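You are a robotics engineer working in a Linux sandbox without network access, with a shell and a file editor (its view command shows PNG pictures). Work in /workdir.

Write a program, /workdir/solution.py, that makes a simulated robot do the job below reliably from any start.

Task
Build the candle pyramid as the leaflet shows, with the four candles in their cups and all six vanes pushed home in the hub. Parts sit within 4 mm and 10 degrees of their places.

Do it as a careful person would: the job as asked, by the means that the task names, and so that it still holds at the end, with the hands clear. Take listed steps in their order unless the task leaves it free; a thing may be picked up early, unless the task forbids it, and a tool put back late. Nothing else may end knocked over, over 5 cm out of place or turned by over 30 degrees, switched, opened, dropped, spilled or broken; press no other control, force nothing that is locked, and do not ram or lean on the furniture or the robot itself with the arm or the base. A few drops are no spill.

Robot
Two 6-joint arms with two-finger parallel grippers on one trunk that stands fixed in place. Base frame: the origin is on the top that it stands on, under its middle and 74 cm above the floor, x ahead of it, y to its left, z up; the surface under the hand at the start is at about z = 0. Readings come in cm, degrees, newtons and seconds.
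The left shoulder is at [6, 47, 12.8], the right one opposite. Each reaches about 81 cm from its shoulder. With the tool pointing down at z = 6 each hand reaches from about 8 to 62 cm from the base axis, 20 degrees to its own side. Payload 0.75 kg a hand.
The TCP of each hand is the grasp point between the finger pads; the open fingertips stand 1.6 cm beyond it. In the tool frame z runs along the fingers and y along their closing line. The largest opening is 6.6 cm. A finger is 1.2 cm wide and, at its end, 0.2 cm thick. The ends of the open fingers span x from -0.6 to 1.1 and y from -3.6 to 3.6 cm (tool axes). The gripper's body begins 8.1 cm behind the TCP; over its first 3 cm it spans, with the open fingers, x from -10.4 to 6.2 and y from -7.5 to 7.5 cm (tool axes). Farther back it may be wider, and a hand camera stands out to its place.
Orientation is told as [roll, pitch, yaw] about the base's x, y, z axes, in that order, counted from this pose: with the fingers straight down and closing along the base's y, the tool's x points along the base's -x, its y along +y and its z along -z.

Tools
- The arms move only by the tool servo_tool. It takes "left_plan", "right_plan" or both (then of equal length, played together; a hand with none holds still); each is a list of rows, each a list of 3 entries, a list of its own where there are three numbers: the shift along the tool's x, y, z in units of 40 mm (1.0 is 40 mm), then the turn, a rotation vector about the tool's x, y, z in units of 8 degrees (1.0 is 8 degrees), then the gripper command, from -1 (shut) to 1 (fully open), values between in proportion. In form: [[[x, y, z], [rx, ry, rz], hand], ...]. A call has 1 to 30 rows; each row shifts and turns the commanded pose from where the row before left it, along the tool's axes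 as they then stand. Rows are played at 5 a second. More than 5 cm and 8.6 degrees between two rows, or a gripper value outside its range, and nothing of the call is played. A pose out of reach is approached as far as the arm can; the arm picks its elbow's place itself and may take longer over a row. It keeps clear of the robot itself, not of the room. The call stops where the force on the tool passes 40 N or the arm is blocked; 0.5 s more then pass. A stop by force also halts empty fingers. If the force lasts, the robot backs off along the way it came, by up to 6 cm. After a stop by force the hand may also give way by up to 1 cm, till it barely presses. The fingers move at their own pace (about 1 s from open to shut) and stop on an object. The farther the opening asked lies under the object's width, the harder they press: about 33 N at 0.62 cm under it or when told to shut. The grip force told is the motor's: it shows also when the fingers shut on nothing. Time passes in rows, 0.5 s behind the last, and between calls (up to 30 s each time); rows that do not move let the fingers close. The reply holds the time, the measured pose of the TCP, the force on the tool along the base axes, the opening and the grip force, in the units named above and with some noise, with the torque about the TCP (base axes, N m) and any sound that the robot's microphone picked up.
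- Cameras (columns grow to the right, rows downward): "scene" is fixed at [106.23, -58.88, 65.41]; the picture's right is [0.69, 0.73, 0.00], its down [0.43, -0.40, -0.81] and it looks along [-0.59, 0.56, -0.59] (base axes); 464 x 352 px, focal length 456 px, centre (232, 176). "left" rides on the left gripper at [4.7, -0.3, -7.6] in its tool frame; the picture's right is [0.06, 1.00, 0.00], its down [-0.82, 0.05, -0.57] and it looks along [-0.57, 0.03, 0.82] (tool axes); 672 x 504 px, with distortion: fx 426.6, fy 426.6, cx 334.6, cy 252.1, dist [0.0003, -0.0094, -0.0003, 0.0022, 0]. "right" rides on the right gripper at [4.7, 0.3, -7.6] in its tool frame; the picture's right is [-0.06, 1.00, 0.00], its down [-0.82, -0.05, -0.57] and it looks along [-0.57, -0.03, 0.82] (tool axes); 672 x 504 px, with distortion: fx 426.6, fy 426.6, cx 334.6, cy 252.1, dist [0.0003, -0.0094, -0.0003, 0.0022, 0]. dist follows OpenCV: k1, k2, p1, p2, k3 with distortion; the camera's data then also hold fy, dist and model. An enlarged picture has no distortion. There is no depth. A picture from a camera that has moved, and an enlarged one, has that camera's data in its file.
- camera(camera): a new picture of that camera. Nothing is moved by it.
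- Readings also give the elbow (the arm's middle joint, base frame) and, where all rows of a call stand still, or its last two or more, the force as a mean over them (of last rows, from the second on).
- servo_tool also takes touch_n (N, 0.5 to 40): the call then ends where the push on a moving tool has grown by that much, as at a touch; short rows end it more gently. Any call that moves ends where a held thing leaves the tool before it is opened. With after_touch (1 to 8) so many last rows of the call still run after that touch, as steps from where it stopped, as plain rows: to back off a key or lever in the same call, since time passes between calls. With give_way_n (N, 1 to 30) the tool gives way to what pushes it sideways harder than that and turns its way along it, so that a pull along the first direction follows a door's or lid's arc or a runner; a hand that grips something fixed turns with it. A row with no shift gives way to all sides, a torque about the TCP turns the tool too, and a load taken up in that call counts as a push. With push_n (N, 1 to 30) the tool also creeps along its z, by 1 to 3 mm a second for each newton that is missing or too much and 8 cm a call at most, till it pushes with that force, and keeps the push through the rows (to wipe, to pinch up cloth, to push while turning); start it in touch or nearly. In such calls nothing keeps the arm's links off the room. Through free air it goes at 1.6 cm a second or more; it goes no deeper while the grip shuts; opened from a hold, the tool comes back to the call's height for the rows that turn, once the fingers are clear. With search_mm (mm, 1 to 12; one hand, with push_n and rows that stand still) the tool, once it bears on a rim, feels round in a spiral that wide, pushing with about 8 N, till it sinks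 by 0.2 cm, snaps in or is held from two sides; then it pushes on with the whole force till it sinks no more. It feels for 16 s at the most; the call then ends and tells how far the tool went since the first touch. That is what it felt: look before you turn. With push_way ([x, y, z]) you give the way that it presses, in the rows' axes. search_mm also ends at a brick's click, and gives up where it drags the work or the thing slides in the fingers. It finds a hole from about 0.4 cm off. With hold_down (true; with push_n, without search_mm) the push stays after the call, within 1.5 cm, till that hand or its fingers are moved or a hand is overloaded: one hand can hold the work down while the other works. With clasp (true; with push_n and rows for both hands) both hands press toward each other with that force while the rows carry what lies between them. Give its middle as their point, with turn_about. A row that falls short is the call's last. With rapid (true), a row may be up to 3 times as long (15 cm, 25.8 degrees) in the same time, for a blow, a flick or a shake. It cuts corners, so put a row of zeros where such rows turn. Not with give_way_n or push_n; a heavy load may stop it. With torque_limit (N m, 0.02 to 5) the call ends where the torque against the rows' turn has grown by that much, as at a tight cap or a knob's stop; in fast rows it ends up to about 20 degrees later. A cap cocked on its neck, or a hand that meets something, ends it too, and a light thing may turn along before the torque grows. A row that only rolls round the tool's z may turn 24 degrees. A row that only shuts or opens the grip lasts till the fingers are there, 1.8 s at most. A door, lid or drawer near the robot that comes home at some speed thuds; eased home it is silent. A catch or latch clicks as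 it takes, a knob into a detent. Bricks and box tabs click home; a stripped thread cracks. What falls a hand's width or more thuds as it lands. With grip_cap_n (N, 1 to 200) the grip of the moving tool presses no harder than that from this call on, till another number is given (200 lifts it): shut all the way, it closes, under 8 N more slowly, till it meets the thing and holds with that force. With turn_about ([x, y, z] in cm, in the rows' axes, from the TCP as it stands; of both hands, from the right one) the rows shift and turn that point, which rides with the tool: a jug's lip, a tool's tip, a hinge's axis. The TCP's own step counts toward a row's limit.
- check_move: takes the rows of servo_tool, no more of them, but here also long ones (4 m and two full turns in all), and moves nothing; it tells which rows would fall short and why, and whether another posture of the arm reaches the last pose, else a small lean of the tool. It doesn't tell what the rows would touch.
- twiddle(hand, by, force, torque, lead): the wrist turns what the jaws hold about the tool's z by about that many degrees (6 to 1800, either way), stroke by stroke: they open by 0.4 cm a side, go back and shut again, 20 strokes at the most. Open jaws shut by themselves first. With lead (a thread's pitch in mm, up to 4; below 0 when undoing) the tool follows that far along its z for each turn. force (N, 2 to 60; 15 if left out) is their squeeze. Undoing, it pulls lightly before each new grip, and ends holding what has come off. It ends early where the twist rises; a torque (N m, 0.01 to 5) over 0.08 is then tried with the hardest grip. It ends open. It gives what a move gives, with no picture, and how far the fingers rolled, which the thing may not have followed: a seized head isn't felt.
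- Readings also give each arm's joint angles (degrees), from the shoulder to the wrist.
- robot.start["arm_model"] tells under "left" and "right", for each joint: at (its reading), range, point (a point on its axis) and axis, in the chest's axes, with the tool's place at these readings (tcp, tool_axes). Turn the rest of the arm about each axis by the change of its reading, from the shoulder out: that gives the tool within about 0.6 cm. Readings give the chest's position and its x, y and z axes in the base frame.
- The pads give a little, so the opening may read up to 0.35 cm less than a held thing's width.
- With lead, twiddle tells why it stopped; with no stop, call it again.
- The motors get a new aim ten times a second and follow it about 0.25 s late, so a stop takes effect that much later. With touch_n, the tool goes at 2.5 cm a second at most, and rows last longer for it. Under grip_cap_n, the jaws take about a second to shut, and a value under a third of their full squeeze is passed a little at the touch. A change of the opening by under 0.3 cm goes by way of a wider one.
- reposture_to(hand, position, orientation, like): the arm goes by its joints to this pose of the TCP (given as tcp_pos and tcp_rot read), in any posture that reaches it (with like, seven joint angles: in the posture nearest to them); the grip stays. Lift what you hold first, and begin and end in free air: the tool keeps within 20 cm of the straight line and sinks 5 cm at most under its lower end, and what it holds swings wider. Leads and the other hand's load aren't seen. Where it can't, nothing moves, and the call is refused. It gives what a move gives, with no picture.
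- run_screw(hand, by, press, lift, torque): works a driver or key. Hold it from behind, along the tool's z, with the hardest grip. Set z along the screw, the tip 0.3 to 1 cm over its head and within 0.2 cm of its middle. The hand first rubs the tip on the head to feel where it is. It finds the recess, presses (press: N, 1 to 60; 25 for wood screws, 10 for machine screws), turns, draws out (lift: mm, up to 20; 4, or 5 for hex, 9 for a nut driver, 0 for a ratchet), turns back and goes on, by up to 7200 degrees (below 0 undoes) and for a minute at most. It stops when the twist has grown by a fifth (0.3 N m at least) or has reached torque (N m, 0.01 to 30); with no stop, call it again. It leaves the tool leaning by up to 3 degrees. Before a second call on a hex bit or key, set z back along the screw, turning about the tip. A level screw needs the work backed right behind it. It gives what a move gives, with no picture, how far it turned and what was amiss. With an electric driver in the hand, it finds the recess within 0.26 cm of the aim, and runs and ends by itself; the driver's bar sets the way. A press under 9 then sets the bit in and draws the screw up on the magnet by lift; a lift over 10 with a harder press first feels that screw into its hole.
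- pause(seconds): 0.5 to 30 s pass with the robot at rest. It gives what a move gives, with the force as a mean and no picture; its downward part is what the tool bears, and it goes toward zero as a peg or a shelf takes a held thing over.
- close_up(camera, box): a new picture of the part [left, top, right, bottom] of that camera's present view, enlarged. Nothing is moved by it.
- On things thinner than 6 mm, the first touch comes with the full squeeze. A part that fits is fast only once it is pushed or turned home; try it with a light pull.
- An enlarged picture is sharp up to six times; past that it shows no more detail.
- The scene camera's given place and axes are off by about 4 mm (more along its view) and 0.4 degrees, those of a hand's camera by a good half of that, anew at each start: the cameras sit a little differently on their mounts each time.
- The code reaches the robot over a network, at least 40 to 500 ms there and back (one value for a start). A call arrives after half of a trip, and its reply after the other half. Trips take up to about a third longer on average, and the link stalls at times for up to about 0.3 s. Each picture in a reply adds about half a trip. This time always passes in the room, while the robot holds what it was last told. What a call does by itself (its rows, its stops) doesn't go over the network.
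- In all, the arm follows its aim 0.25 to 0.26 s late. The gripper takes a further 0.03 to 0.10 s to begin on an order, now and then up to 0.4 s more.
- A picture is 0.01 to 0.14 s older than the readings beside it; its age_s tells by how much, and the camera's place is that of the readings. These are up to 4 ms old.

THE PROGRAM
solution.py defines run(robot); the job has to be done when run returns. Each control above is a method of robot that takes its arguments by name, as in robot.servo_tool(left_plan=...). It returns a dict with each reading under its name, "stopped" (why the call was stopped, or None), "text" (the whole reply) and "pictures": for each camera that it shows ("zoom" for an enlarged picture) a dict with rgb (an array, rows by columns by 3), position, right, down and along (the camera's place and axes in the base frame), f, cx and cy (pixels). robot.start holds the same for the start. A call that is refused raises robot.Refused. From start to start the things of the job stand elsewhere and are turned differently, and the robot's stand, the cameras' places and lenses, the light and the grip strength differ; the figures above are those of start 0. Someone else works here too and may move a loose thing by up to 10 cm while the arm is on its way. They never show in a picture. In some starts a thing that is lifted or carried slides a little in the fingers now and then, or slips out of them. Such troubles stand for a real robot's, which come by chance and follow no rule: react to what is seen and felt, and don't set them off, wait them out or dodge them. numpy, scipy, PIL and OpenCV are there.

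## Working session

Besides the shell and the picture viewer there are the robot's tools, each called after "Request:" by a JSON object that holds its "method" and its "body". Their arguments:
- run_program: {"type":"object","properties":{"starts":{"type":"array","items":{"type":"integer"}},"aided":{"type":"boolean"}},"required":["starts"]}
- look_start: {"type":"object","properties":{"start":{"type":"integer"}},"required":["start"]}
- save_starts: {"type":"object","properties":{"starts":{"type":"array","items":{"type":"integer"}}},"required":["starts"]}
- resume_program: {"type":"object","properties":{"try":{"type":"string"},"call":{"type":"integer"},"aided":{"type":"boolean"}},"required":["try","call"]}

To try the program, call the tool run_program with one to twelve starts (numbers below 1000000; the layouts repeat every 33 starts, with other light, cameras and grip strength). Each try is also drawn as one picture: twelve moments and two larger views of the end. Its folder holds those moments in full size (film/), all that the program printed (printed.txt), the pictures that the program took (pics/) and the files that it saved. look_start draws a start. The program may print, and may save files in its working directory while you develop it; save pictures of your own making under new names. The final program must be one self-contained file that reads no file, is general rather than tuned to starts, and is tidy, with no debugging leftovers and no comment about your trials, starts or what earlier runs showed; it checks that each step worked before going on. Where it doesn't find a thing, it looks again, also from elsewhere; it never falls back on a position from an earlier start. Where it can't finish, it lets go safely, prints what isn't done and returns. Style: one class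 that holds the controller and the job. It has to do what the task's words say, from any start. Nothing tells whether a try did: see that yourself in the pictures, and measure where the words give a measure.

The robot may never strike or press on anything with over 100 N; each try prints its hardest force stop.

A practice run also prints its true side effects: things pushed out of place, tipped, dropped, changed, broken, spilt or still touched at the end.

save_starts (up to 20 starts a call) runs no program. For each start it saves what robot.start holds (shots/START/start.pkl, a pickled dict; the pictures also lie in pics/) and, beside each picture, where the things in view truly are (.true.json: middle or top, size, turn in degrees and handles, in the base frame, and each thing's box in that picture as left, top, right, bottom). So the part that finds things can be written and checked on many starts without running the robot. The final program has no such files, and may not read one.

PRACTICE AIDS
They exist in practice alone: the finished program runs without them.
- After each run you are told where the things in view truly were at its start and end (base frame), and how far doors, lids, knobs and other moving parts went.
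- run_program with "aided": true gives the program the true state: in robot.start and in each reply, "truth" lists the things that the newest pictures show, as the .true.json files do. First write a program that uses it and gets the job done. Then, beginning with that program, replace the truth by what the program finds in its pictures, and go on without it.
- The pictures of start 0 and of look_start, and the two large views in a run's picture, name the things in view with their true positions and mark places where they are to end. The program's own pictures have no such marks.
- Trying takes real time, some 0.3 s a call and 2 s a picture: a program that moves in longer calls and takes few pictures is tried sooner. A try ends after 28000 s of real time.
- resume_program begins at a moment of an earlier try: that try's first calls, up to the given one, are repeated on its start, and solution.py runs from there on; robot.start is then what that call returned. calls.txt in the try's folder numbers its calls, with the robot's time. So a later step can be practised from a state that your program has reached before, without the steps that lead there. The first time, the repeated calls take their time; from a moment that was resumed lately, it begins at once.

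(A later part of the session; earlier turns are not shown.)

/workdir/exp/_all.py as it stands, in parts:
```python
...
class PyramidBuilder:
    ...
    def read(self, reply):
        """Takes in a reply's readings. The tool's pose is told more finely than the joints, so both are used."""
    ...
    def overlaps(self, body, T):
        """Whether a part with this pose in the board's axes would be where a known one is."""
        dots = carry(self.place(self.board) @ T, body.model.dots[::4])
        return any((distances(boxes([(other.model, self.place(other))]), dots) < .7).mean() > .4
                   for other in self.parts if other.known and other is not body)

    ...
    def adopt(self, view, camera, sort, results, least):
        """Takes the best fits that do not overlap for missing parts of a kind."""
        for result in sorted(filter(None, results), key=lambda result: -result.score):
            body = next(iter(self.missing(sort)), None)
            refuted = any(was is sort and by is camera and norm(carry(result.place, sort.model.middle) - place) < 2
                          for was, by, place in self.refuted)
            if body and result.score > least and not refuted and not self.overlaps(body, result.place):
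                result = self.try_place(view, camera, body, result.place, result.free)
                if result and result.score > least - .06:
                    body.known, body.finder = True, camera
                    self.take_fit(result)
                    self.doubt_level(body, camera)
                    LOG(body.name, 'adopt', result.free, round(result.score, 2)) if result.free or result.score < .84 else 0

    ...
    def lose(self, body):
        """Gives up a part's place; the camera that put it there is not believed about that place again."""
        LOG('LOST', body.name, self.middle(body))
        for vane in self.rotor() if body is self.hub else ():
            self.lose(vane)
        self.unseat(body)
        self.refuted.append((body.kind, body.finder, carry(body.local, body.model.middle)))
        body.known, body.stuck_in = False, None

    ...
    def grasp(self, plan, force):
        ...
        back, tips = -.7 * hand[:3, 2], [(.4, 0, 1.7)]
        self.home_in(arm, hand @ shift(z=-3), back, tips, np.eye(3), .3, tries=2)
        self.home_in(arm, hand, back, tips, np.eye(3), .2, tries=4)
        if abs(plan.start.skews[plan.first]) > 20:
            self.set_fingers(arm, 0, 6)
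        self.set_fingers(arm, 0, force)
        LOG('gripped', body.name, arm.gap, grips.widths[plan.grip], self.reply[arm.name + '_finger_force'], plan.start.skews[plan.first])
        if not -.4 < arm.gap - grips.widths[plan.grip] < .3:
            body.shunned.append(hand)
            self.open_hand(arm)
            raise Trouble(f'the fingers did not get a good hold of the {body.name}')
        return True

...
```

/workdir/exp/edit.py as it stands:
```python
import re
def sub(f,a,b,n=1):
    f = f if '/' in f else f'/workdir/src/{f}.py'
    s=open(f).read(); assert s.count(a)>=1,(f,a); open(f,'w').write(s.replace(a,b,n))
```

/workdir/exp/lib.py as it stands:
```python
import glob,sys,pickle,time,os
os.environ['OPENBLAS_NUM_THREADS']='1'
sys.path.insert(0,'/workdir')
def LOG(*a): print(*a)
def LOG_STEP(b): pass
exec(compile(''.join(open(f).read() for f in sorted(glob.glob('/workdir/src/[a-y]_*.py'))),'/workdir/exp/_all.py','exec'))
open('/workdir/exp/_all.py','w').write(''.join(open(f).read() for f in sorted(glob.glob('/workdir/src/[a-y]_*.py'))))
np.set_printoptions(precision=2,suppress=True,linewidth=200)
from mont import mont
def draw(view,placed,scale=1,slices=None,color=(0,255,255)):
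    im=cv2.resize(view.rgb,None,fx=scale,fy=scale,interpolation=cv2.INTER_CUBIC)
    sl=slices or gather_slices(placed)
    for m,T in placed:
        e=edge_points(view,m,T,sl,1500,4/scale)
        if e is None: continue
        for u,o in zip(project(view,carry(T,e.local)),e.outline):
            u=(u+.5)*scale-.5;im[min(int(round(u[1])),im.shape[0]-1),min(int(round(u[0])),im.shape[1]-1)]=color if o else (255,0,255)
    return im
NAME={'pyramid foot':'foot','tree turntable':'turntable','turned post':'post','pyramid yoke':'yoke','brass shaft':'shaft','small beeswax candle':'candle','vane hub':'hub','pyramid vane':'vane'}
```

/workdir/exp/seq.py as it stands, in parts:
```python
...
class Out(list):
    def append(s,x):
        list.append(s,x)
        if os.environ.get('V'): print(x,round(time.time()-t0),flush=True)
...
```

View /workdir/m.png

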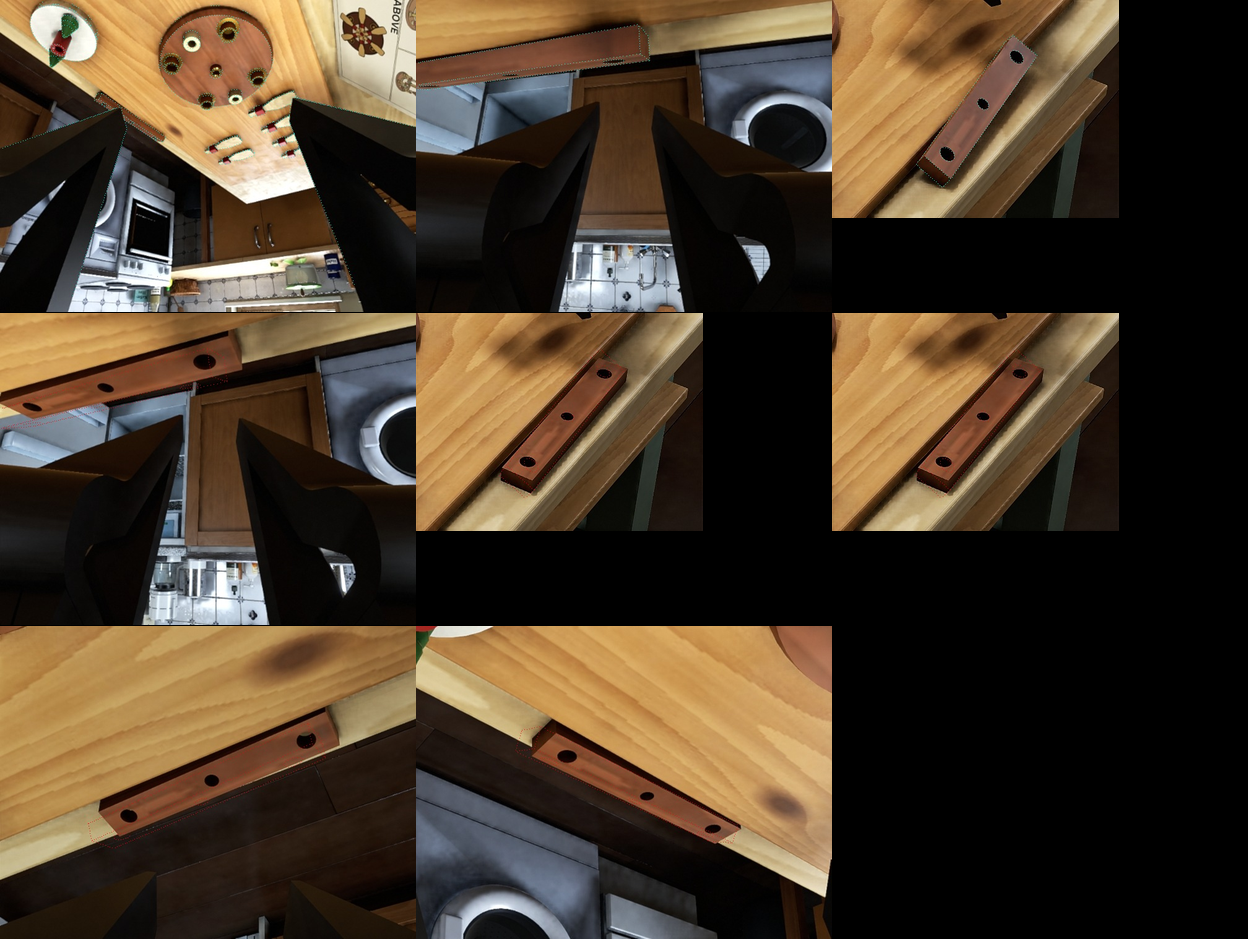

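```bash
cd /workdir; python3 - <<'EOF'
exec(open('/workdir/exp/edit.py').read())
sub('e_look', "if body and result.score > least and not refuted and not self.overlaps(body, result.place):", "if body and result.score > (.88 if refuted else least) and not self.overlaps(body, result.place):")
sub('h_find', "the camera that put it there is not believed about that place again.", "the camera that put it there has to be surer to put it there again.")
sub('i_hand', """            body.shunned.append(hand)
""", """            body.shunned, body.finder = body.shunned + [hand], None
""")
EOF
for s in 34 71 90 41 35 53 59 61; do echo "== $s"; grep -h "TROUBLE\|LOST\|review\|route is hard\|doubt!\|TEXT\|foot turn" runs/031_start$s/log.txt | grep -v "review hub" | cut -c1-150 | uniq -f2 | head -24; grep MISFIT runs/031_start$s/log.txt | tail -1;  tail -1 runs/031_start$s/log.txt; done
```

```text
== 34
[49 133s] TEXT servo_tool stopped in row 16 (left hand): the held thing left the tool; the commanded pose is now the measured one stopped in row 16 (l
[49 133s] LOST yoke [38.14 18.85  7.32]
[51 135s] TROUBLE the yoke slipped out of the fingers
[149 277s] LOST post [ 58.16 -27.27   2.23]
[149 277s] TROUBLE the post is not where it was
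[210 352s] TROUBLE no hand can bring the yoke to its seat
[263 430s] TROUBLE the fingers did not get a good hold of the yoke
[280 451s] LOST yoke [36.7  18.22  1.27]
[320 578s] TEXT servo_tool stopped in row 14 (left hand): the held thing left the tool; the commanded pose is now the measured one stopped in row 14 (
[320 578s] LOST yoke [35.93 17.12 12.92]
[322 580s] TROUBLE the yoke slipped out of the fingers
[420 718s] TEXT servo_tool stopped in row 1 (right hand): the held thing left the tool; the commanded pose is now the measured one stopped in row 1 (r
[420 718s] LOST shaft [ 47.4  -22.59   4.45]
[422 721s] TROUBLE the shaft slipped out of the fingers
[681 1149s] review candle (None, None, None) 0.2
[1021 1619s] review candle (None, None, None) 0.05
[1028 1636s] MISFIT tu0.1 po0.1 po0.2 yo0.2 sh0.3 ca0.5 ca0.4 ca0.3 ca0.1 hu0.4 va0.4 va0.5 va0.5 va0.5 va0.5 va0.5
[1028 1636s] STEP 16 cpu 411 real 3364 MB 169
== 71
[30 68s] TEXT servo_tool stopped in row 4 (left hand): the held thing left the tool; the commanded pose is now the measured one stopped in row 4 (left
[30 68s] LOST yoke [70.14 21.45  3.29]
[32 71s] TROUBLE the yoke slipped out of the fingers
[755 1201s]   doubt! [0.16 0.16 0.08]
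[832 1304s] review shaft (None, None, None) 0.25
[852 1338s] MISFIT tu0.2 po0.1 po0.2 yo0.3 sh0.4 ca0.3 ca0.4 ca0.2 ca0.3 hu0.3 va0.5 va0.4 va0.4 va0.4 va0.5 va0.5
[852 1338s] STEP 16 cpu 229 real 2832 MB 204
== 90
[194 295s]   doubt! [0.11 0.08 0.03]
[417 604s] review shaft (None, None, None) 0.2
[682 943s] TROUBLE no hand can bring the vane to its seat
[738 1028s] review candle (False, None, None) 0.22
[745 1045s] MISFIT tu0.2 po0.1 po0.1 yo0.5 sh0.2 ca0.3 ca0.3 ca0.1 ca0.2 hu0.2 va0.5 va0.5 va0.5 va0.5 va0.5 va0.5
[745 1045s] STEP 16 cpu 189 real 2295 MB 231
== 41
[232 392s]   doubt! [0.08 0.06 0.04]
[494 761s] TROUBLE no hand can bring the vane to its seat
[663 992s] review candle (None, None, None) 0.41
[670 1005s] MISFIT tu0.1 po0.2 po0.1 yo0.2 sh0.2 ca0.3 ca0.4 ca0.2 ca0.1 hu0.3 va0.5 va0.5 va0.5 va0.5 va0.5 va0.5
[670 1005s] STEP 16 cpu 196 real 2211 MB 173
== 35
[32 68s] TEXT servo_tool stopped in row 11 (right hand): the held thing left the tool; the commanded pose is now the measured one stopped in row 11 (r
[32 68s] LOST turntable [56.1  -6.07 16.87]
[34 70s] TROUBLE the turntable slipped out of the fingers
[445 693s] review shaft (None, None, None) 0.26
[769 1133s] MISFIT tu0.1 po0.1 po0.1 yo0.5 sh0.2 ca0.2 ca0.2 ca0.2 ca0.3 hu0.2 va0.5 va0.5 va0.5 va0.4 va0.5 va0.6
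[769 1133s] STEP 16 cpu 266 real 2546 MB 206
== 53
[202 319s] route is hard right 1 [ 2.17 -0.25] 16
[383 557s] review candle (None, None, None) 0.38
[398 585s] LOST vane [63.52 16.92  2.02]
[398 585s] TROUBLE the vane is not where it was
[662 902s] TROUBLE no hand can bring the vane to its seat
[662 902s] MISFIT hu1.4 va0.4
[741 920s] STEP 15 cpu 246 real 2223 MB 169
== 59
[131 204s] TEXT servo_tool stopped in row 12 (left hand): the held thing left the tool; the commanded pose is now the measured one stopped in row 12 (
[131 204s] LOST yoke [55.27  7.56 22.28]
[133 206s] TROUBLE the yoke slipped out of the fingers
[188 262s] route is hard right 1 [2.75 2.53] 15
[732 975s] TROUBLE no hand can bring the vane to its seat
[732 975s] MISFIT hu1.3 va0.5
[815 1008s] STEP 15 cpu 264 real 2485 MB 202
== 61
[21 39s] foot turn -14
[58 172s] route is hard right 1 [1.14 2.75] 1
[438 748s] review candle (None, None, None) 0.35
[445 758s] review candle (None, None, None) 0.21
[628 1037s] TROUBLE no hand can bring the vane to its seat
[628 1037s] MISFIT hu1.3 va0.5
[714 1055s] STEP 14 cpu 319 real 2465 MB 202
```

```bash
cd /workdir; ./build.sh exp/run1.py; cat build.sh; cat exp/run1.py; python3 -m pyflakes solution.py 2>&1 | head; cd exp; timeout 500 python3 seq.py 4 2>&1 | tail -3
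```

```text
built
#!/bin/bash
# build.sh RUNFILE : dev build
cd /workdir; (echo "import os; os.environ['OPENBLAS_NUM_THREADS']='1'"; cat src/[a-y]_*.py exp/dev.py $1) > solution.py; python3 -m py_compile solution.py && echo built
SKIP = ()
def run(robot):
    b = start(robot)
    try:
        b.build()
    except Exception:
        LOG('CRASH', ' // '.join(l.strip() for l in traceback.format_exc().split('\n') if '~~' not in l and '^^' not in l)[-900:]); print('CRASH'); return
    b.finish()
python3.13: No module named pyflakes
4 yoL4>h tuR1 poR2 poR2 yoL0 shR3 caR0> caL2 caR2 caR0 caR0 huR1 vaL0 vaL0 -70 vaL0 -60 vaL0 vaL0 -70 vaL2 77s 152MB 
```

Request:
{"method": "run_program", "body": {"starts": [60,96,61,37,39,42,44,45,46,48,49,50], "aided": true}}

```text
start 60: the program ran to its end; ended at 1374 s after 723 calls; force stops 0; side effects: none; picture: runs/032_start60/film.png
truly, at the start (base frame, cm): pyramid foot middle [48.7, -4.9, 2.9], turned -171.0 degrees; tree turntable middle [71.3, -28.7, 3.8], turned 94.0 degrees; turned post middle [59.0, -32.4, 2.2], turned 26.0 degrees; turned post middle [64.0, -32.3, 2.2], turned 26.0 degrees; pyramid yoke middle [62.5, -21.3, 2.0], turned -5.0 degrees; brass shaft middle [52.9, -28.1, 2.6], turned -179.0 degrees; small beeswax candle middle [46.1, -37.2, 4.3], turned 91.0 degrees; small beeswax candle middle [46.0, -32.4, 4.3], turned 91.0 degrees; small beeswax candle middle [45.9, -27.6, 4.3], turned 91.0 degrees; small beeswax candle middle [45.8, -22.8, 4.3], turned 91.0 degrees; vane hub middle [39.3, -31.3, 3.0], turned -5.0 degrees; pyramid vane middle [49.2, 12.4, 2.1], turned 91.0 degrees; pyramid vane middle [49.1, 18.6, 2.1], turned 91.0 degrees; pyramid vane middle [48.9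, 24.8, 2.1], turned 91.0 degrees; pyramid vane middle [48.8, 31.0, 2.1], turned 91.0 degrees; pyramid vane middle [63.1, 18.9, 2.1], turned 91.0 degrees
truly, at the end (base frame, cm): pyramid foot middle [48.7, -4.9, 2.9], turned -171.0 degrees; tree turntable middle [48.7, -4.9, 5.4], turned -169.0 degrees; turned post middle [54.8, -3.9, 10.0], turned 98.0 degrees; turned post middle [42.6, -5.8, 10.0], turned 98.0 degrees; pyramid yoke middle [48.8, -4.9, 16.1], turned 9.0 degrees; brass shaft middle [48.7, -4.9, 11.5], turned 94.0 degrees; small beeswax candle middle [52.5, 0.4, 5.9], turned 35.0 degrees; small beeswax candle middle [44.8, -10.2, 5.9], turned 171.0 degrees; small beeswax candle middle [43.3, -1.0, 5.9], turned 48.0 degrees; small beeswax candle middle [54.1, -8.7, 5.9], turned 144.0 degrees; vane hub middle [48.8, -4.9, 20.6], turned -125.0 degrees; pyramid vane middle [51.3, -10.4, 21.2], turned -155.0 degrees; pyramid vane middle [45.3, -9.8, 21.3], turned 145.0 degrees; pyramid vane middle [52.3, 0.0, 21.2], turned -35.0 degrees; pyramid vane middle [42.8, -4.4, 21.4], turned 87.0 degrees; pyramid vane middle [54.9, -5.5, 21.1], turned -96.0 degrees
Not done: shaft. Last trouble: None.

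start 96: the program ran to its end; ended at 1318 s after 856 calls; force stops 0; side effects: none; picture: runs/032_start96/film.png
truly, at the start (base frame, cm): pyramid foot middle [48.4, 5.1, 2.9], turned 90.0 degrees; tree turntable middle [62.4, -10.8, 3.8], turned -164.0 degrees; turned post middle [53.3, -26.4, 2.2], turned 39.0 degrees; turned post middle [58.3, -26.4, 2.2], turned 39.0 degrees; pyramid yoke middle [69.1, 7.6, 1.5], turned 95.0 degrees; brass shaft middle [47.4, -21.9, 2.6], turned 180.0 degrees; small beeswax candle middle [40.3, -30.9, 4.3], turned 90.0 degrees; small beeswax candle middle [40.3, -26.1, 4.3], turned 90.0 degrees; small beeswax candle middle [40.3, -21.3, 4.3], turned 90.0 degrees; small beeswax candle middle [40.3, -16.5, 4.3], turned 90.0 degrees; vane hub middle [31.8, -30.4, 3.0], turned -101.0 degrees; pyramid vane middle [44.7, 18.6, 2.1], turned 90.0 degrees; pyramid vane middle [44.7, 24.8, 2.1], turned 90.0 degrees; pyramid vane middle [44.7, 31.0, 2.1], turned 90.0 degrees; pyramid vane middle [44.8, 37.2, 2.1], turned 90.0 degrees; pyramid vane middle [58.7, 24.8, 2.1], turned 90.0 degrees
truly, at the end (base frame, cm): pyramid foot middle [48.4, 5.1, 2.9], turned 90.0 degrees; tree turntable middle [48.4, 5.1, 5.4], turned -90.0 degrees; turned post middle [48.4, -1.1, 10.0], turned 89.0 degrees; turned post middle [48.5, 11.3, 10.0], turned 89.0 degrees; pyramid yoke middle [48.5, 5.2, 16.1], turned 89.0 degrees; brass shaft middle [48.5, 5.2, 11.5], turned 29.0 degrees; small beeswax candle middle [43.8, 0.5, 5.9], turned 58.0 degrees; small beeswax candle middle [53.1, 0.4, 5.9], turned -113.0 degrees; small beeswax candle middle [43.8, 9.8, 5.9], turned -167.0 degrees; small beeswax candle middle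 [53.1, 9.7, 5.9], turned 69.0 degrees; vane hub middle [48.6, 5.3, 20.6], turned -17.0 degrees; pyramid vane middle [44.3, 1.2, 21.5], turned 137.0 degrees; pyramid vane middle [54.4, 3.5, 21.2], turned -107.0 degrees; pyramid vane middle [53.1, 9.4, 21.1], turned -48.0 degrees; pyramid vane middle [42.9, 7.2, 21.3], turned 73.0 degrees; pyramid vane middle [49.9, -0.5, 21.3], turned -167.0 degrees
The pyramid is built.

start 61: the program ran to its end; ended at 652 s after 294 calls; force stops 0; side effects: none; picture: runs/032_start61/film.png
truly, at the start (base frame, cm): pyramid foot middle [52.6, -6.4, 2.9], turned -110.0 degrees; tree turntable middle [72.7, -21.7, 3.8], turned 168.0 degrees; turned post middle [58.7, -32.1, 2.2], turned 57.0 degrees; turned post middle [63.7, -32.1, 2.2], turned 57.0 degrees; pyramid yoke middle [67.2, 12.2, 2.0], turned 177.0 degrees; brass shaft middle [52.7, -27.7, 2.6], turned -179.0 degrees; small beeswax candle middle [45.8, -36.7, 4.3], turned 91.0 degrees; small beeswax candle middle [45.7, -31.9, 4.3], turned 91.0 degrees; small beeswax candle middle [45.7, -27.1, 4.3], turned 91.0 degrees; small beeswax candle middle [45.6, -22.3, 4.3], turned 91.0 degrees; vane hub middle [38.1, -39.6, 3.0], turned 88.0 degrees; pyramid vane middle [49.5, 12.8, 2.1], turned 91.0 degrees; pyramid vane middle [49.4, 19.0, 2.1], turned 91.0 degrees; pyramid vane middle [49.3, 25.2, 2.1], turned 91.0 degrees; pyramid vane middle [49.3, 31.4, 2.1], turned 91.0 degrees; pyramid vane middle [63.4, 19.1, 2.1], turned 91.0 degrees
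truly, at the end (base frame, cm): pyramid foot middle [57.9, -4.6, 2.9], turned -89.0 degrees; tree turntable middle [57.9, -4.6, 5.4], turned -89.0 degrees; turned post middle [57.8, 1.7, 10.0], turned 81.0 degrees; turned post middle [58.0, -10.7, 10.0], turned 0.0 degrees; pyramid yoke middle [44.1, -1.7, 2.0], turned 91.0 degrees; brass shaft middle [52.7, -27.7, 2.6], turned -179.0 degrees; small beeswax candle middle [45.8, -36.7, 4.3], turned 91.0 degrees; small beeswax candle middle [45.7, -31.9, 4.3], turned 91.0 degrees; small beeswax candle middle [45.7, -27.1, 4.3], turned 91.0 degrees; small beeswax candle middle [45.6, -22.3, 4.3], turned 91.0 degrees; vane hub middle [38.1, -39.6, 3.0], turned 88.0 degrees; pyramid vane middle [49.5, 12.8, 2.1], turned 91.0 degrees; pyramid vane middle [49.4, 19.0, 2.1], turned 91.0 degrees; pyramid vane middle [49.3, 25.2, 2.1], turned 91.0 degrees; pyramid vane middle [49.3, 31.4, 2.1], turned 91.0 degrees; pyramid vane middle [63.4, 19.1, 2.1], turned 91.0 degrees
Not done: yoke, shaft, candle, candle, candle, candle, hub, vane, vane, vane, vane, vane, vane. Last trouble: no hand can bring the yoke to its seat.

start 37: the program ran to its end; ended at 982 s after 693 calls; force stops 0; side effects: none; picture: runs/032_start37/film.png
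truly, at the start (base frame, cm): pyramid foot middle [45.0, -0.4, 2.9], turned 106.0 degrees; tree turntable middle [66.3, -13.5, 3.8], turned 73.0 degrees; turned post middle [54.0, -26.5, 2.2], turned 28.0 degrees; turned post middle [59.0, -26.5, 2.2], turned 28.0 degrees; pyramid yoke middle [65.7, 9.4, 2.0], turned -126.0 degrees; brass shaft middle [48.0, -22.0, 2.6], turned 180.0 degrees; small beeswax candle middle [41.0, -31.0, 4.3], turned 90.0 degrees; small beeswax candle middle [41.0, -26.2, 4.3], turned 90.0 degrees; small beeswax candle middle [41.0, -21.4, 4.3], turned 90.0 degrees; small beeswax candle middle [41.0, -16.6, 4.3], turned 90.0 degrees; vane hub middle [33.3, -27.1, 3.0], turned 14.0 degrees; pyramid vane middle [45.2, 18.5, 2.1], turned 90.0 degrees; pyramid vane middle [45.2, 24.7, 2.1], turned 90.0 degrees; pyramid vane middle [45.2, 30.9, 2.1], turned 90.0 degrees; pyramid vane middle [45.2, 37.1, 2.1], turned 90.0 degrees; pyramid vane middle [59.2, 24.7, 2.1], turned 90.0 degrees
truly, at the end (base frame, cm): pyramid foot middle [45.0, -0.4, 2.9], turned 106.0 degrees; tree turntable middle [45.0, -0.4, 5.4], turned 106.0 degrees; turned post middle [43.3, 5.6, 10.0], turned 106.0 degrees; turned post middle [46.8, -6.3, 10.0], turned 106.0 degrees; pyramid yoke middle [45.0, -0.4, 16.1], turned -74.0 degrees; brass shaft middle [45.0, -0.4, 11.5], turned 0.0 degrees; small beeswax candle middle [48.2, 5.4, 5.9], turned -6.0 degrees; small beeswax candle middle [41.9, -6.2, 5.9], turned 51.0 degrees; small beeswax candle middle [39.2, 2.8, 5.9], turned 58.0 degrees; small beeswax candle middle [50.8, -3.5, 5.9], turned -100.0 degrees; vane hub middle [45.1, -0.3, 20.6], turned 5.0 degrees; pyramid vane middle [48.4, -5.3, 21.2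], turned -146.0 degrees; pyramid vane middle [51.1, 0.1, 21.2], turned -86.0 degrees; pyramid vane middle [41.8, 4.7, 21.2], turned 34.0 degrees; pyramid vane middle [39.1, -0.8, 21.4], turned 97.0 degrees; pyramid vane middle [42.4, -5.7, 21.3], turned 154.0 degrees
The pyramid is built.

start 39: the program ran to its end; ended at 1053 s after 768 calls; force stops 0; side effects: none; picture: runs/032_start39/film.png
truly, at the start (base frame, cm): pyramid foot middle [49.5, 4.5, 2.9], turned 91.0 degrees; tree turntable middle [67.2, -30.2, 3.8], turned 79.0 degrees; turned post middle [55.0, -26.9, 2.2], turned 40.0 degrees; turned post middle [60.0, -26.8, 2.2], turned 40.0 degrees; pyramid yoke middle [63.4, -8.5, 2.0], turned -109.0 degrees; brass shaft middle [49.0, -22.5, 2.6], turned -179.0 degrees; small beeswax candle middle [42.1, -31.6, 4.3], turned 91.0 degrees; small beeswax candle middle [42.0, -26.8, 4.3], turned 91.0 degrees; small beeswax candle middle [41.9, -22.0, 4.3], turned 91.0 degrees; small beeswax candle middle [41.9, -17.2, 4.3], turned 91.0 degrees; vane hub middle [42.3, -10.1, 4.4], turned 91.0 degrees; pyramid vane middle [45.5, 17.9, 2.1], turned 91.0 degrees; pyramid vane middle [45.4, 24.1, 2.1], turned 91.0 degrees; pyramid vane middle [45.3, 30.3, 2.1], turned 91.0 degrees; pyramid vane middle [45.2, 36.5, 2.1], turned 91.0 degrees; pyramid vane middle [59.4, 24.4, 2.1], turned 91.0 degrees
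truly, at the end (base frame, cm): pyramid foot middle [49.5, 4.5, 2.9], turned 91.0 degrees; tree turntable middle [49.5, 4.5, 5.4], turned 91.0 degrees; turned post middle [49.6, -1.7, 10.0], turned 90.0 degrees; turned post middle [49.4, 10.7, 10.0], turned 90.0 degrees; pyramid yoke middle [49.5, 4.4, 16.1], turned -89.0 degrees; brass shaft middle [49.5, 4.4, 11.5], turned 31.0 degrees; small beeswax candle middle [45.0, -0.2, 5.9], turned 84.0 degrees; small beeswax candle middle [54.3, 0.0, 5.9], turned -111.0 degrees; small beeswax candle middle [44.8, 9.2, 5.9], turned -159.0 degrees; small beeswax candle middle [54.1, 9.2, 5.9], turned 61.0 degrees; vane hub middle [49.6, 4.3, 20.6], turned -110.0 degrees; pyramid vane middle [43.7, 3.3, 21.3], turned 101.0 degrees; pyramid vane middle [55.6, 5.2, 21.2], turned -81.0 degrees; pyramid vane middle [51.8, 9.9, 21.3], turned -20.0 degrees; pyramid vane middle [45.8, 8.9, 21.4], turned 42.0 degrees; pyramid vane middle [53.4, -0.4, 21.2], turned -140.0 degrees
The pyramid is built.

start 42: the program ran to its end; ended at 1232 s after 810 calls; force stops 0; side effects: none; picture: runs/032_start42/film.png
truly, at the start (base frame, cm): pyramid foot middle [48.4, 3.4, 2.9], turned 3.0 degrees; tree turntable middle [66.4, -21.4, 3.8], turned 9.0 degrees; turned post middle [54.0, -26.5, 2.2], turned 58.0 degrees; turned post middle [59.0, -26.5, 2.2], turned 58.0 degrees; pyramid yoke middle [65.3, -2.1, 2.0], turned 92.0 degrees; brass shaft middle [48.0, -22.0, 2.6], turned 180.0 degrees; small beeswax candle middle [41.0, -31.0, 4.3], turned 90.0 degrees; small beeswax candle middle [41.0, -26.2, 4.3], turned 90.0 degrees; small beeswax candle middle [41.0, -21.4, 4.3], turned 90.0 degrees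; small beeswax candle middle [41.0, -16.6, 4.3], turned 90.0 degrees; vane hub middle [31.6, -28.0, 3.0], turned -111.0 degrees; pyramid vane middle [45.2, 18.5, 2.1], turned 90.0 degrees; pyramid vane middle [45.2, 24.7, 2.1], turned 90.0 degrees; pyramid vane middle [45.2, 30.9, 2.1], turned 90.0 degrees; pyramid vane middle [45.2, 37.1, 2.1], turned 90.0 degrees; pyramid vane middle [59.2, 24.7, 2.1], turned 90.0 degrees
truly, at the end (base frame, cm): pyramid foot middle [48.4, 3.4, 2.9], turned 3.0 degrees; tree turntable middle [48.4, 3.4, 5.4], turned 5.0 degrees; turned post middle [54.6, 3.7, 10.0], turned 4.0 degrees; turned post middle [42.3, 3.0, 10.0], turned 94.0 degrees; pyramid yoke middle [48.5, 3.2, 16.1], turned 3.0 degrees; brass shaft middle [48.4, 3.3, 11.5], turned 40.0 degrees; small beeswax candle middle [44.0, -1.5, 5.9], turned 175.0 degrees; small beeswax candle middle [43.5, 7.8, 5.9], turned 115.0 degrees; small beeswax candle middle [53.3, -1.0, 5.9], turned 157.0 degrees; small beeswax candle middle [52.9, 8.3, 5.9], turned 123.0 degrees; vane hub middle [48.5, 3.1, 20.6], turned -163.0 degrees; pyramid vane middle [54.3, 4.7, 21.2], turned -73.0 degrees; pyramid vane middle [52.8, -1.1, 21.2], turned -133.0 degrees; pyramid vane middle [49.9, 8.9, 21.4], turned -13.0 degrees; pyramid vane middle [44.1, 7.2, 21.4], turned 49.0 degrees; pyramid vane middle [47.3, -2.8, 21.3], turned 171.0 degrees
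The pyramid is built.

start 44: the program ran to its end; ended at 1053 s after 752 calls; force stops 0; side effects: none; picture: runs/032_start44/film.png
truly, at the start (base frame, cm): pyramid foot middle [49.7, 3.0, 2.9], turned 92.0 degrees; tree turntable middle [65.5, -13.8, 3.8], turned 4.0 degrees; turned post middle [55.6, -28.4, 2.2], turned 33.0 degrees; turned post middle [60.6, -28.2, 2.2], turned 33.0 degrees; pyramid yoke middle [67.3, 6.0, 2.0], turned 100.0 degrees; brass shaft middle [49.6, -24.1, 2.6], turned -178.0 degrees; small beeswax candle middle [42.8, -33.3, 4.3], turned 92.0 degrees; small beeswax candle middle [42.6, -28.5, 4.3], turned 92.0 degrees; small beeswax candle middle [42.5, -23.7, 4.3], turned 92.0 degrees; small beeswax candle middle [42.4, -18.9, 4.3], turned 92.0 degrees; vane hub middle [42.7, -11.8, 4.4], turned 92.0 degrees; pyramid vane middle [45.5, 16.3, 2.1], turned 92.0 degrees; pyramid vane middle [45.4, 22.5, 2.1], turned 92.0 degrees; pyramid vane middle [45.2, 28.7, 2.1], turned 92.0 degrees; pyramid vane middle [45.0, 34.9, 2.1], turned 92.0 degrees; pyramid vane middle [59.4, 22.9, 2.1], turned 92.0 degrees
truly, at the end (base frame, cm): pyramid foot middle [49.7, 3.0, 2.9], turned 92.0 degrees; tree turntable middle [49.8, 2.9, 5.4], turned 91.0 degrees; turned post middle [49.9, -3.2, 10.0], turned 91.0 degrees; turned post middle [49.6, 9.2, 10.0], turned 91.0 degrees; pyramid yoke middle [49.8, 3.1, 16.1], turned 92.0 degrees; brass shaft middle [49.8, 3.0, 11.5], turned 47.0 degrees; small beeswax candle middle [45.2, -1.8, 5.9], turned 92.0 degrees; small beeswax candle middle [54.6, -1.5, 5.9], turned -119.0 degrees; small beeswax candle middle [45.0, 7.5, 5.9], turned -156.0 degrees; small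 beeswax candle middle [54.3, 7.7, 5.9], turned 92.0 degrees; vane hub middle [50.0, 3.2, 20.6], turned -86.0 degrees; pyramid vane middle [55.4, 0.5, 21.2], turned -116.0 degrees; pyramid vane middle [50.3, -2.8, 21.3], turned -175.0 degrees; pyramid vane middle [49.6, 9.2, 21.1], turned 4.0 degrees; pyramid vane middle [45.0, -0.2, 21.4], turned 126.0 degrees; pyramid vane middle [55.0, 6.5, 21.1], turned -57.0 degrees
The pyramid is built.

start 45: the program ran to its end; ended at 1017 s after 730 calls; force stops 0; side effects: none; picture: runs/032_start45/film.png
truly, at the start (base frame, cm): pyramid foot middle [53.6, 4.4, 2.9], turned 88.0 degrees; tree turntable middle [71.9, -13.4, 3.8], turned 63.0 degrees; turned post middle [57.8, -27.2, 2.2], turned 73.0 degrees; turned post middle [62.8, -27.4, 2.2], turned 73.0 degrees; pyramid yoke middle [71.7, 6.5, 2.0], turned -79.0 degrees; brass shaft middle [52.0, -22.6, 2.6], turned 178.0 degrees; small beeswax candle middle [44.7, -31.4, 4.3], turned 88.0 degrees; small beeswax candle middle [44.8, -26.6, 4.3], turned 88.0 degrees; small beeswax candle middle [44.9, -21.8, 4.3], turned 88.0 degrees; small beeswax candle middle [45.1, -17.0, 4.3], turned 88.0 degrees; vane hub middle [37.5, -21.2, 3.0], turned 10.0 degrees; pyramid vane middle [50.2, 18.0, 2.1], turned 88.0 degrees; pyramid vane middle [50.4, 24.2, 2.1], turned 88.0 degrees; pyramid vane middle [50.6, 30.4, 2.1], turned 88.0 degrees; pyramid vane middle [50.7, 36.6, 2.1], turned 88.0 degrees; pyramid vane middle [64.4, 23.8, 2.1], turned 88.0 degrees
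truly, at the end (base frame, cm): pyramid foot middle [53.7, 4.4, 2.9], turned 88.0 degrees; tree turntable middle [53.7, 4.4, 5.4], turned 89.0 degrees; turned post middle [53.9, 10.6, 10.0], turned 79.0 degrees; turned post middle [53.5, -1.7, 10.0], turned 88.0 degrees; pyramid yoke middle [53.8, 4.5, 16.1], turned -92.0 degrees; brass shaft middle [53.8, 4.5, 11.5], turned 51.0 degrees; small beeswax candle middle [58.2, -0.3, 5.9], turned 66.0 degrees; small beeswax candle middle [48.9, -0.1, 5.9], turned 117.0 degrees; small beeswax candle middle [49.1, 9.3, 5.9], turned -163.0 degrees; small beeswax candle middle [58.5, 9.0, 5.9], turned 90.0 degrees; vane hub middle [54.0, 4.6, 20.6], turned 61.0 degrees; pyramid vane middle [57.0, -0.6, 21.2], turned -149.0 degrees; pyramid vane middle [60.0, 4.6, 21.1], turned -90.0 degrees; pyramid vane middle [51.0, 9.8, 21.2], turned 31.0 degrees; pyramid vane middle [48.0, 4.5, 21.4], turned 93.0 degrees; pyramid vane middle [51.0, -0.6, 21.4], turned 151.0 degrees
The pyramid is built.

start 46: the program ran to its end; ended at 1469 s after 833 calls; force stops 0; side effects: none; picture: runs/032_start46/film.png
truly, at the start (base frame, cm): pyramid foot middle [49.0, -0.3, 2.9], turned 92.0 degrees; tree turntable middle [67.4, -22.3, 3.8], turned -108.0 degrees; turned post middle [55.0, -31.7, 2.2], turned 31.0 degrees; turned post middle [60.0, -31.5, 2.2], turned 31.0 degrees; pyramid yoke middle [61.0, 6.5, 2.0], turned -85.0 degrees; brass shaft middle [48.9, -27.3, 2.6], turned -178.0 degrees; small beeswax candle middle [42.2, -36.6, 4.3], turned 92.0 degrees; small beeswax candle middle [42.0, -31.8, 4.3], turned 92.0 degrees; small beeswax candle middle [41.9, -27.0, 4.3], turned 92.0 degrees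; small beeswax candle middle [41.7, -22.2, 4.3], turned 92.0 degrees; vane hub middle [36.6, -31.0, 4.4], turned -172.0 degrees; pyramid vane middle [44.8, 13.0, 2.1], turned 92.0 degrees; pyramid vane middle [44.6, 19.2, 2.1], turned 92.0 degrees; pyramid vane middle [44.4, 25.4, 2.1], turned 92.0 degrees; pyramid vane middle [44.2, 31.6, 2.1], turned 92.0 degrees; pyramid vane middle [58.6, 19.7, 2.1], turned 92.0 degrees
truly, at the end (base frame, cm): pyramid foot middle [49.1, -0.3, 2.9], turned 92.0 degrees; tree turntable middle [49.1, -0.3, 5.4], turned -88.0 degrees; turned post middle [49.3, -6.5, 10.0], turned 91.0 degrees; turned post middle [48.9, 5.9, 10.0], turned 89.0 degrees; pyramid yoke middle [49.2, -0.4, 16.1], turned -88.0 degrees; brass shaft middle [49.1, -0.4, 11.5], turned 61.0 degrees; small beeswax candle middle [44.6, -5.1, 5.9], turned -158.0 degrees; small beeswax candle middle [53.6, 4.4, 5.9], turned 98.0 degrees; small beeswax candle middle [53.8, -4.8, 5.9], turned -92.0 degrees; small beeswax candle middle [44.3, 4.2, 5.9], turned 99.0 degrees; vane hub middle [49.3, -0.5, 20.6], turned -11.0 degrees; pyramid vane middle [51.2, -6.2, 21.2], turned -162.0 degrees; pyramid vane middle [47.5, 5.2, 21.3], turned 19.0 degrees; pyramid vane middle [45.4, -5.0, 21.3], turned 140.0 degrees; pyramid vane middle [43.5, 0.7, 21.4], turned 80.0 degrees; pyramid vane middle [55.2, -1.7, 21.1], turned -102.0 degrees
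The pyramid is built.

start 48: the program ran to its end; ended at 264 s after 189 calls; force stops 0; side effects: none; picture: runs/032_start48/film.png
truly, at the start (base frame, cm): pyramid foot middle [46.1, -3.1, 2.9], turned -3.0 degrees; tree turntable middle [63.6, -12.5, 3.8], turned -80.0 degrees; turned post middle [54.0, -34.7, 2.2], turned 37.0 degrees; turned post middle [59.0, -34.7, 2.2], turned 37.0 degrees; pyramid yoke middle [63.8, 10.2, 2.0], turned -5.0 degrees; brass shaft middle [48.0, -30.2, 2.6], turned -180.0 degrees; small beeswax candle middle [41.0, -39.2, 4.3], turned 90.0 degrees; small beeswax candle middle [41.0, -34.4, 4.3], turned 90.0 degrees; small beeswax candle middle [41.0, -29.6, 4.3], turned 90.0 degrees; small beeswax candle middle [41.0, -24.8, 4.3], turned 90.0 degrees; vane hub middle [63.8, 1.1, 4.4], turned -147.0 degrees; pyramid vane middle [45.1, 10.3, 2.1], turned 90.0 degrees; pyramid vane middle [45.1, 16.5, 2.1], turned 90.0 degrees; pyramid vane middle [45.1, 22.7, 2.1], turned 90.0 degrees; pyramid vane middle [45.1, 28.9, 2.1], turned 90.0 degrees; pyramid vane middle [59.1, 16.5, 2.1], turned 90.0 degrees
truly, at the end (base frame, cm): pyramid foot middle [46.1, -3.1, 2.9], turned -3.0 degrees; tree turntable middle [46.1, -3.1, 5.4], turned -3.0 degrees; turned post middle [54.0, -34.7, 2.2], turned 10.0 degrees; turned post middle [64.0, -26.9, 2.2], turned 180.0 degrees; pyramid yoke middle [63.8, 10.2, 2.0], turned -5.0 degrees; brass shaft middle [48.0, -30.2, 2.6], turned -180.0 degrees; small beeswax candle middle [41.0, -39.2, 4.3], turned 90.0 degrees; small beeswax candle middle [41.0, -34.4, 4.3], turned 90.0 degrees; small beeswax candle middle [41.0, -29.6, 4.3], turned 90.0 degrees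; small beeswax candle middle [41.0, -24.8, 4.3], turned 90.0 degrees; vane hub middle [63.8, 1.1, 4.4], turned -147.0 degrees; pyramid vane middle [45.1, 10.3, 2.1], turned 90.0 degrees; pyramid vane middle [45.1, 16.5, 2.1], turned 90.0 degrees; pyramid vane middle [45.1, 22.7, 2.1], turned 90.0 degrees; pyramid vane middle [45.1, 28.9, 2.1], turned 90.0 degrees; pyramid vane middle [59.1, 16.5, 2.1], turned 90.0 degrees
Not done: post, post, yoke, shaft, candle, candle, candle, candle, hub, vane, vane, vane, vane, vane, vane. Last trouble: no hand can bring the post to its seat.

start 49: the program ran to its end; ended at 1082 s after 792 calls; force stops 0; side effects: none; picture: runs/032_start49/film.png
truly, at the start (base frame, cm): pyramid foot middle [46.7, 6.9, 2.9], turned -10.0 degrees; tree turntable middle [64.9, -8.8, 3.8], turned 103.0 degrees; turned post middle [53.5, -25.0, 2.2], turned 17.0 degrees; turned post middle [58.5, -25.1, 2.2], turned 17.0 degrees; pyramid yoke middle [60.6, 15.0, 2.0], turned -81.0 degrees; brass shaft middle [47.6, -20.4, 2.6], turned 179.0 degrees; small beeswax candle middle [40.4, -29.3, 4.3], turned 89.0 degrees; small beeswax candle middle [40.5, -24.5, 4.3], turned 89.0 degrees; small beeswax candle middle [40.6, -19.7, 4.3], turned 89.0 degrees; small beeswax candle middle [40.6, -14.9, 4.3], turned 89.0 degrees; vane hub middle [41.3, -7.8, 4.4], turned 89.0 degrees; pyramid vane middle [45.4, 20.2, 2.1], turned 89.0 degrees; pyramid vane middle [45.5, 26.4, 2.1], turned 89.0 degrees; pyramid vane middle [45.6, 32.6, 2.1], turned 89.0 degrees; pyramid vane middle [45.7, 38.7, 2.1], turned 89.0 degrees; pyramid vane middle [59.5, 26.1, 2.1], turned 89.0 degrees
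truly, at the end (base frame, cm): pyramid foot middle [46.7, 6.9, 2.9], turned -10.0 degrees; tree turntable middle [46.7, 6.9, 5.4], turned 170.0 degrees; turned post middle [52.8, 5.9, 10.0], turned 79.0 degrees; turned post middle [40.6, 7.9, 10.0], turned 79.0 degrees; pyramid yoke middle [46.7, 6.8, 16.1], turned -10.0 degrees; brass shaft middle [46.7, 6.9, 11.5], turned 125.0 degrees; small beeswax candle middle [41.3, 3.2, 5.9], turned 109.0 degrees; small beeswax candle middle [42.9, 12.3, 5.9], turned -15.0 degrees; small beeswax candle middle [52.1, 10.7, 5.9], turned 50.0 degrees; vane hub middle [46.8, 6.7, 20.6], turned -92.0 degrees; pyramid vane middle [52.2, 9.5, 21.2], turned -62.0 degrees; pyramid vane middle [47.1, 12.7, 21.3], turned -2.0 degrees; pyramid vane middle [41.4, 3.9, 21.2], turned 118.0 degrees; pyramid vane middle [41.7, 9.9, 21.4], turned 61.0 degrees; pyramid vane middle [52.0, 3.6, 21.2], turned -119.0 degrees; pyramid vane middle [46.8, 0.7, 21.3], turned -178.0 degrees
The pyramid is built.

start 50: the program ran to its end; ended at 1165 s after 859 calls; force stops 0; side effects: none; picture: runs/032_start50/film.png
truly, at the start (base frame, cm): pyramid foot middle [48.5, 4.0, 2.9], turned 88.0 degrees; tree turntable middle [67.1, -13.1, 3.8], turned 65.0 degrees; turned post middle [52.7, -27.7, 2.2], turned 30.0 degrees; turned post middle [57.7, -27.8, 2.2], turned 30.0 degrees; pyramid yoke middle [64.8, 1.1, 2.0], turned -59.0 degrees; brass shaft middle [46.8, -23.0, 2.6], turned 178.0 degrees; small beeswax candle middle [39.5, -31.8, 4.3], turned 88.0 degrees; small beeswax candle middle [39.7, -27.0, 4.3], turned 88.0 degrees; small beeswax candle middle [39.8, -22.2, 4.3], turned 88.0 degrees; small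 beeswax candle middle [39.9, -17.4, 4.3], turned 88.0 degrees; vane hub middle [34.8, -22.5, 4.4], turned -179.0 degrees; pyramid vane middle [45.1, 17.6, 2.1], turned 88.0 degrees; pyramid vane middle [45.2, 23.8, 2.1], turned 88.0 degrees; pyramid vane middle [45.4, 29.9, 2.1], turned 88.0 degrees; pyramid vane middle [45.6, 36.1, 2.1], turned 88.0 degrees; pyramid vane middle [59.2, 23.4, 2.1], turned 88.0 degrees
truly, at the end (base frame, cm): pyramid foot middle [48.5, 4.0, 2.9], turned 88.0 degrees; tree turntable middle [48.5, 3.9, 5.4], turned 89.0 degrees; turned post middle [48.7, 10.2, 10.0], turned 89.0 degrees; turned post middle [48.4, -2.2, 10.0], turned 89.0 degrees; pyramid yoke middle [48.6, 4.1, 16.1], turned -92.0 degrees; brass shaft middle [48.6, 4.0, 11.5], turned 31.0 degrees; small beeswax candle middle [53.3, 8.5, 5.9], turned 96.0 degrees; small beeswax candle middle [43.7, -0.5, 5.9], turned -165.0 degrees; small beeswax candle middle [53.0, -0.8, 5.9], turned -109.0 degrees; small beeswax candle middle [44.0, 8.8, 5.9], turned -171.0 degrees; vane hub middle [48.7, 4.2, 20.6], turned 102.0 degrees; pyramid vane middle [44.3, 0.2, 21.4], turned 134.0 degrees; pyramid vane middle [53.3, 8.1, 21.1], turned -49.0 degrees; pyramid vane middle [47.6, 10.1, 21.2], turned 11.0 degrees; pyramid vane middle [43.1, 6.2, 21.3], turned 72.0 degrees; pyramid vane middle [49.9, -1.7, 21.3], turned -168.0 degrees
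The pyramid is built.
```

```bash
cd /workdir; grep -v "home_in\|doubt\|TRUTH" runs/032_start61/log.txt | sed -n '9,48p' | cut -c1-190; echo ======; grep -v "home_in\|doubt\|STEP\|look" runs/032_start48/log.txt | sed -n '14,70p' | cut -c1-170
```

```text
[21 39s] group (0.88, np.float64(0.4))
[21 39s]   look right f427 hand+.97/z.9/s1.0 foot+.91/z.7/s.7 turn+.93/z.9/s.5 post+.97/z1.1/s.9 post+.97/z.8/s.9 yoke+.91/z1.3/s.9 shaf+.84/z1.6/s.9 vane+.90/z.9/s.7 vane+.88/z.6/s.9 vane+.
[21 39s] STEP 0 cpu 17 real 114 MB 205
[21 39s] foot turn -14
[23 74s]   look right f427 foot-.18/z2.1/s.4
[24 74s]   look scene f2903 foot-.22/z1.4/s.5
[26 79s]   look right f665 foot-.24/z1.4/s.6
[26 79s] LOST foot [53.11 -6.2   2.88]
[26 79s] TROUBLE the foot is not where it was
[26 79s] STEP 0 cpu 52 real 213 MB 205
[40 94s]   look scene f484 turn+.91/z.2/s.6 post+.93/z.3/s.8 post+.92/z.3/s.8 yoke+.94/z.7/s.9 shaf+.91/z3.2/s.9 cand+.87/z.4/s.6 cand+.88/z.5/s.8 cand+.89/z.2/s.6 cand+.91/z.2/s.6 hub+.85/z
[51 94s] STEP 0 cpu 55 real 258 MB 205
[51 94s] foot turn 20
[54 124s]   look right f427 foot+.83/z.5/s.5
[55 124s]   look scene f2899 foot+.90/z.9/s.6
[55 124s] moved [ 0.07  0.04 -0.03] [ 0.14 -0.1  -0.01]
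[58 130s] gripped foot 2.09 2.2 33.1 0
[62 137s]   look scene f2903 foot+.91/z.7/s.5
[64 139s]   look right f662 foot+.90/z.6/s.7
[64 139s] STEP 0 cpu 71 real 322 MB 205
[64 139s] prepare yoke None ('left', np.float64(1.3), 'right', np.float64(5.0))
[67 156s]   look left f427 yoke+.88/z.4/s.9
[68 156s]   look scene f2899 yoke+.88/z.7/s.9
[68 156s] moved [ 0.01 -0.   -0.01] [ 0.08 -0.06  0.04]
[71 161s] gripped yoke 2.31 2.4 33.0 0
[73 163s]   look left f427 yoke+.76/z.3/s.9
[75 170s]   look left f427 yoke+.69/z.1/s.9
[76 170s]   look scene f2903 yoke+.84/z.9/s.1
[81 177s]   look left f427 yoke+.90/z.3/s.9
[82 177s]   look scene f2899 yoke+.86/z1.2/s.4
[82 177s] STEP 0 cpu 81 real 388 MB 205
[82 177s] prepare yoke 5.17 None
[82 177s] STEP 0 cpu 82 real 390 MB 205
[82 177s] prepare hub 1.03 None
[82 177s] STEP 0 cpu 84 real 394 MB 205
[82 177s] plan turntable right 1.38 direct
[84 187s]   look right f427 turn+.94/z.4/s.4
[85 187s]   look scene f2903 turn+.96/z.7/s.6
[85 187s] moved [ 0.02  0.01 -0.01] [ 0.06 -0.16  0.25]
[88 193s] gripped turntable 1.61 1.78 33.2 0
======
[40 78s] TRUTH foot [46.1, -3.1, 2.9] t0 d[ 0.13  0.12 -0.  ] | turntable [46.1, -3.2, 5.8] t0 d[ 0.1   0.15 -0.01] | 
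[40 78s] seen [0.39 0.09]
[44 81s] TRUTH foot [46.1, -3.1, 2.9] t0 d[ 0.15  0.1  -0.  ] | turntable [46.1, -3.1, 5.4] t0 d[0.15 0.07 0.01] | 
[44 81s] in [0.01 0.04] [0.1, -1.0, 5.1]
[49 86s] TRUTH turntable [46.1, -3.1, 5.4] t0 d[0.15 0.08 0.01] | 
[49 86s] MISFIT tu0.1
[49 86s] plan post right 1.99 direct
[52 96s] moved [ 0.02 -0.04 -0.  ] [-0.08  0.03 -0.1 ]
[55 102s] gripped post 0.0 1.58 21.1 0
[57 105s] TROUBLE the fingers did not get a good hold of the post
[75 127s] TROUBLE no hand can bring the post to its seat
[93 143s] TROUBLE no hand can bring the post to its seat
[112 165s] TROUBLE no hand can bring the post to its seat
[131 189s] TROUBLE no hand can bring the post to its seat
[150 209s] TROUBLE no hand can bring the post to its seat
[169 230s] TROUBLE no hand can bring the post to its seat
[188 254s] TROUBLE no hand can bring the post to its seat
```

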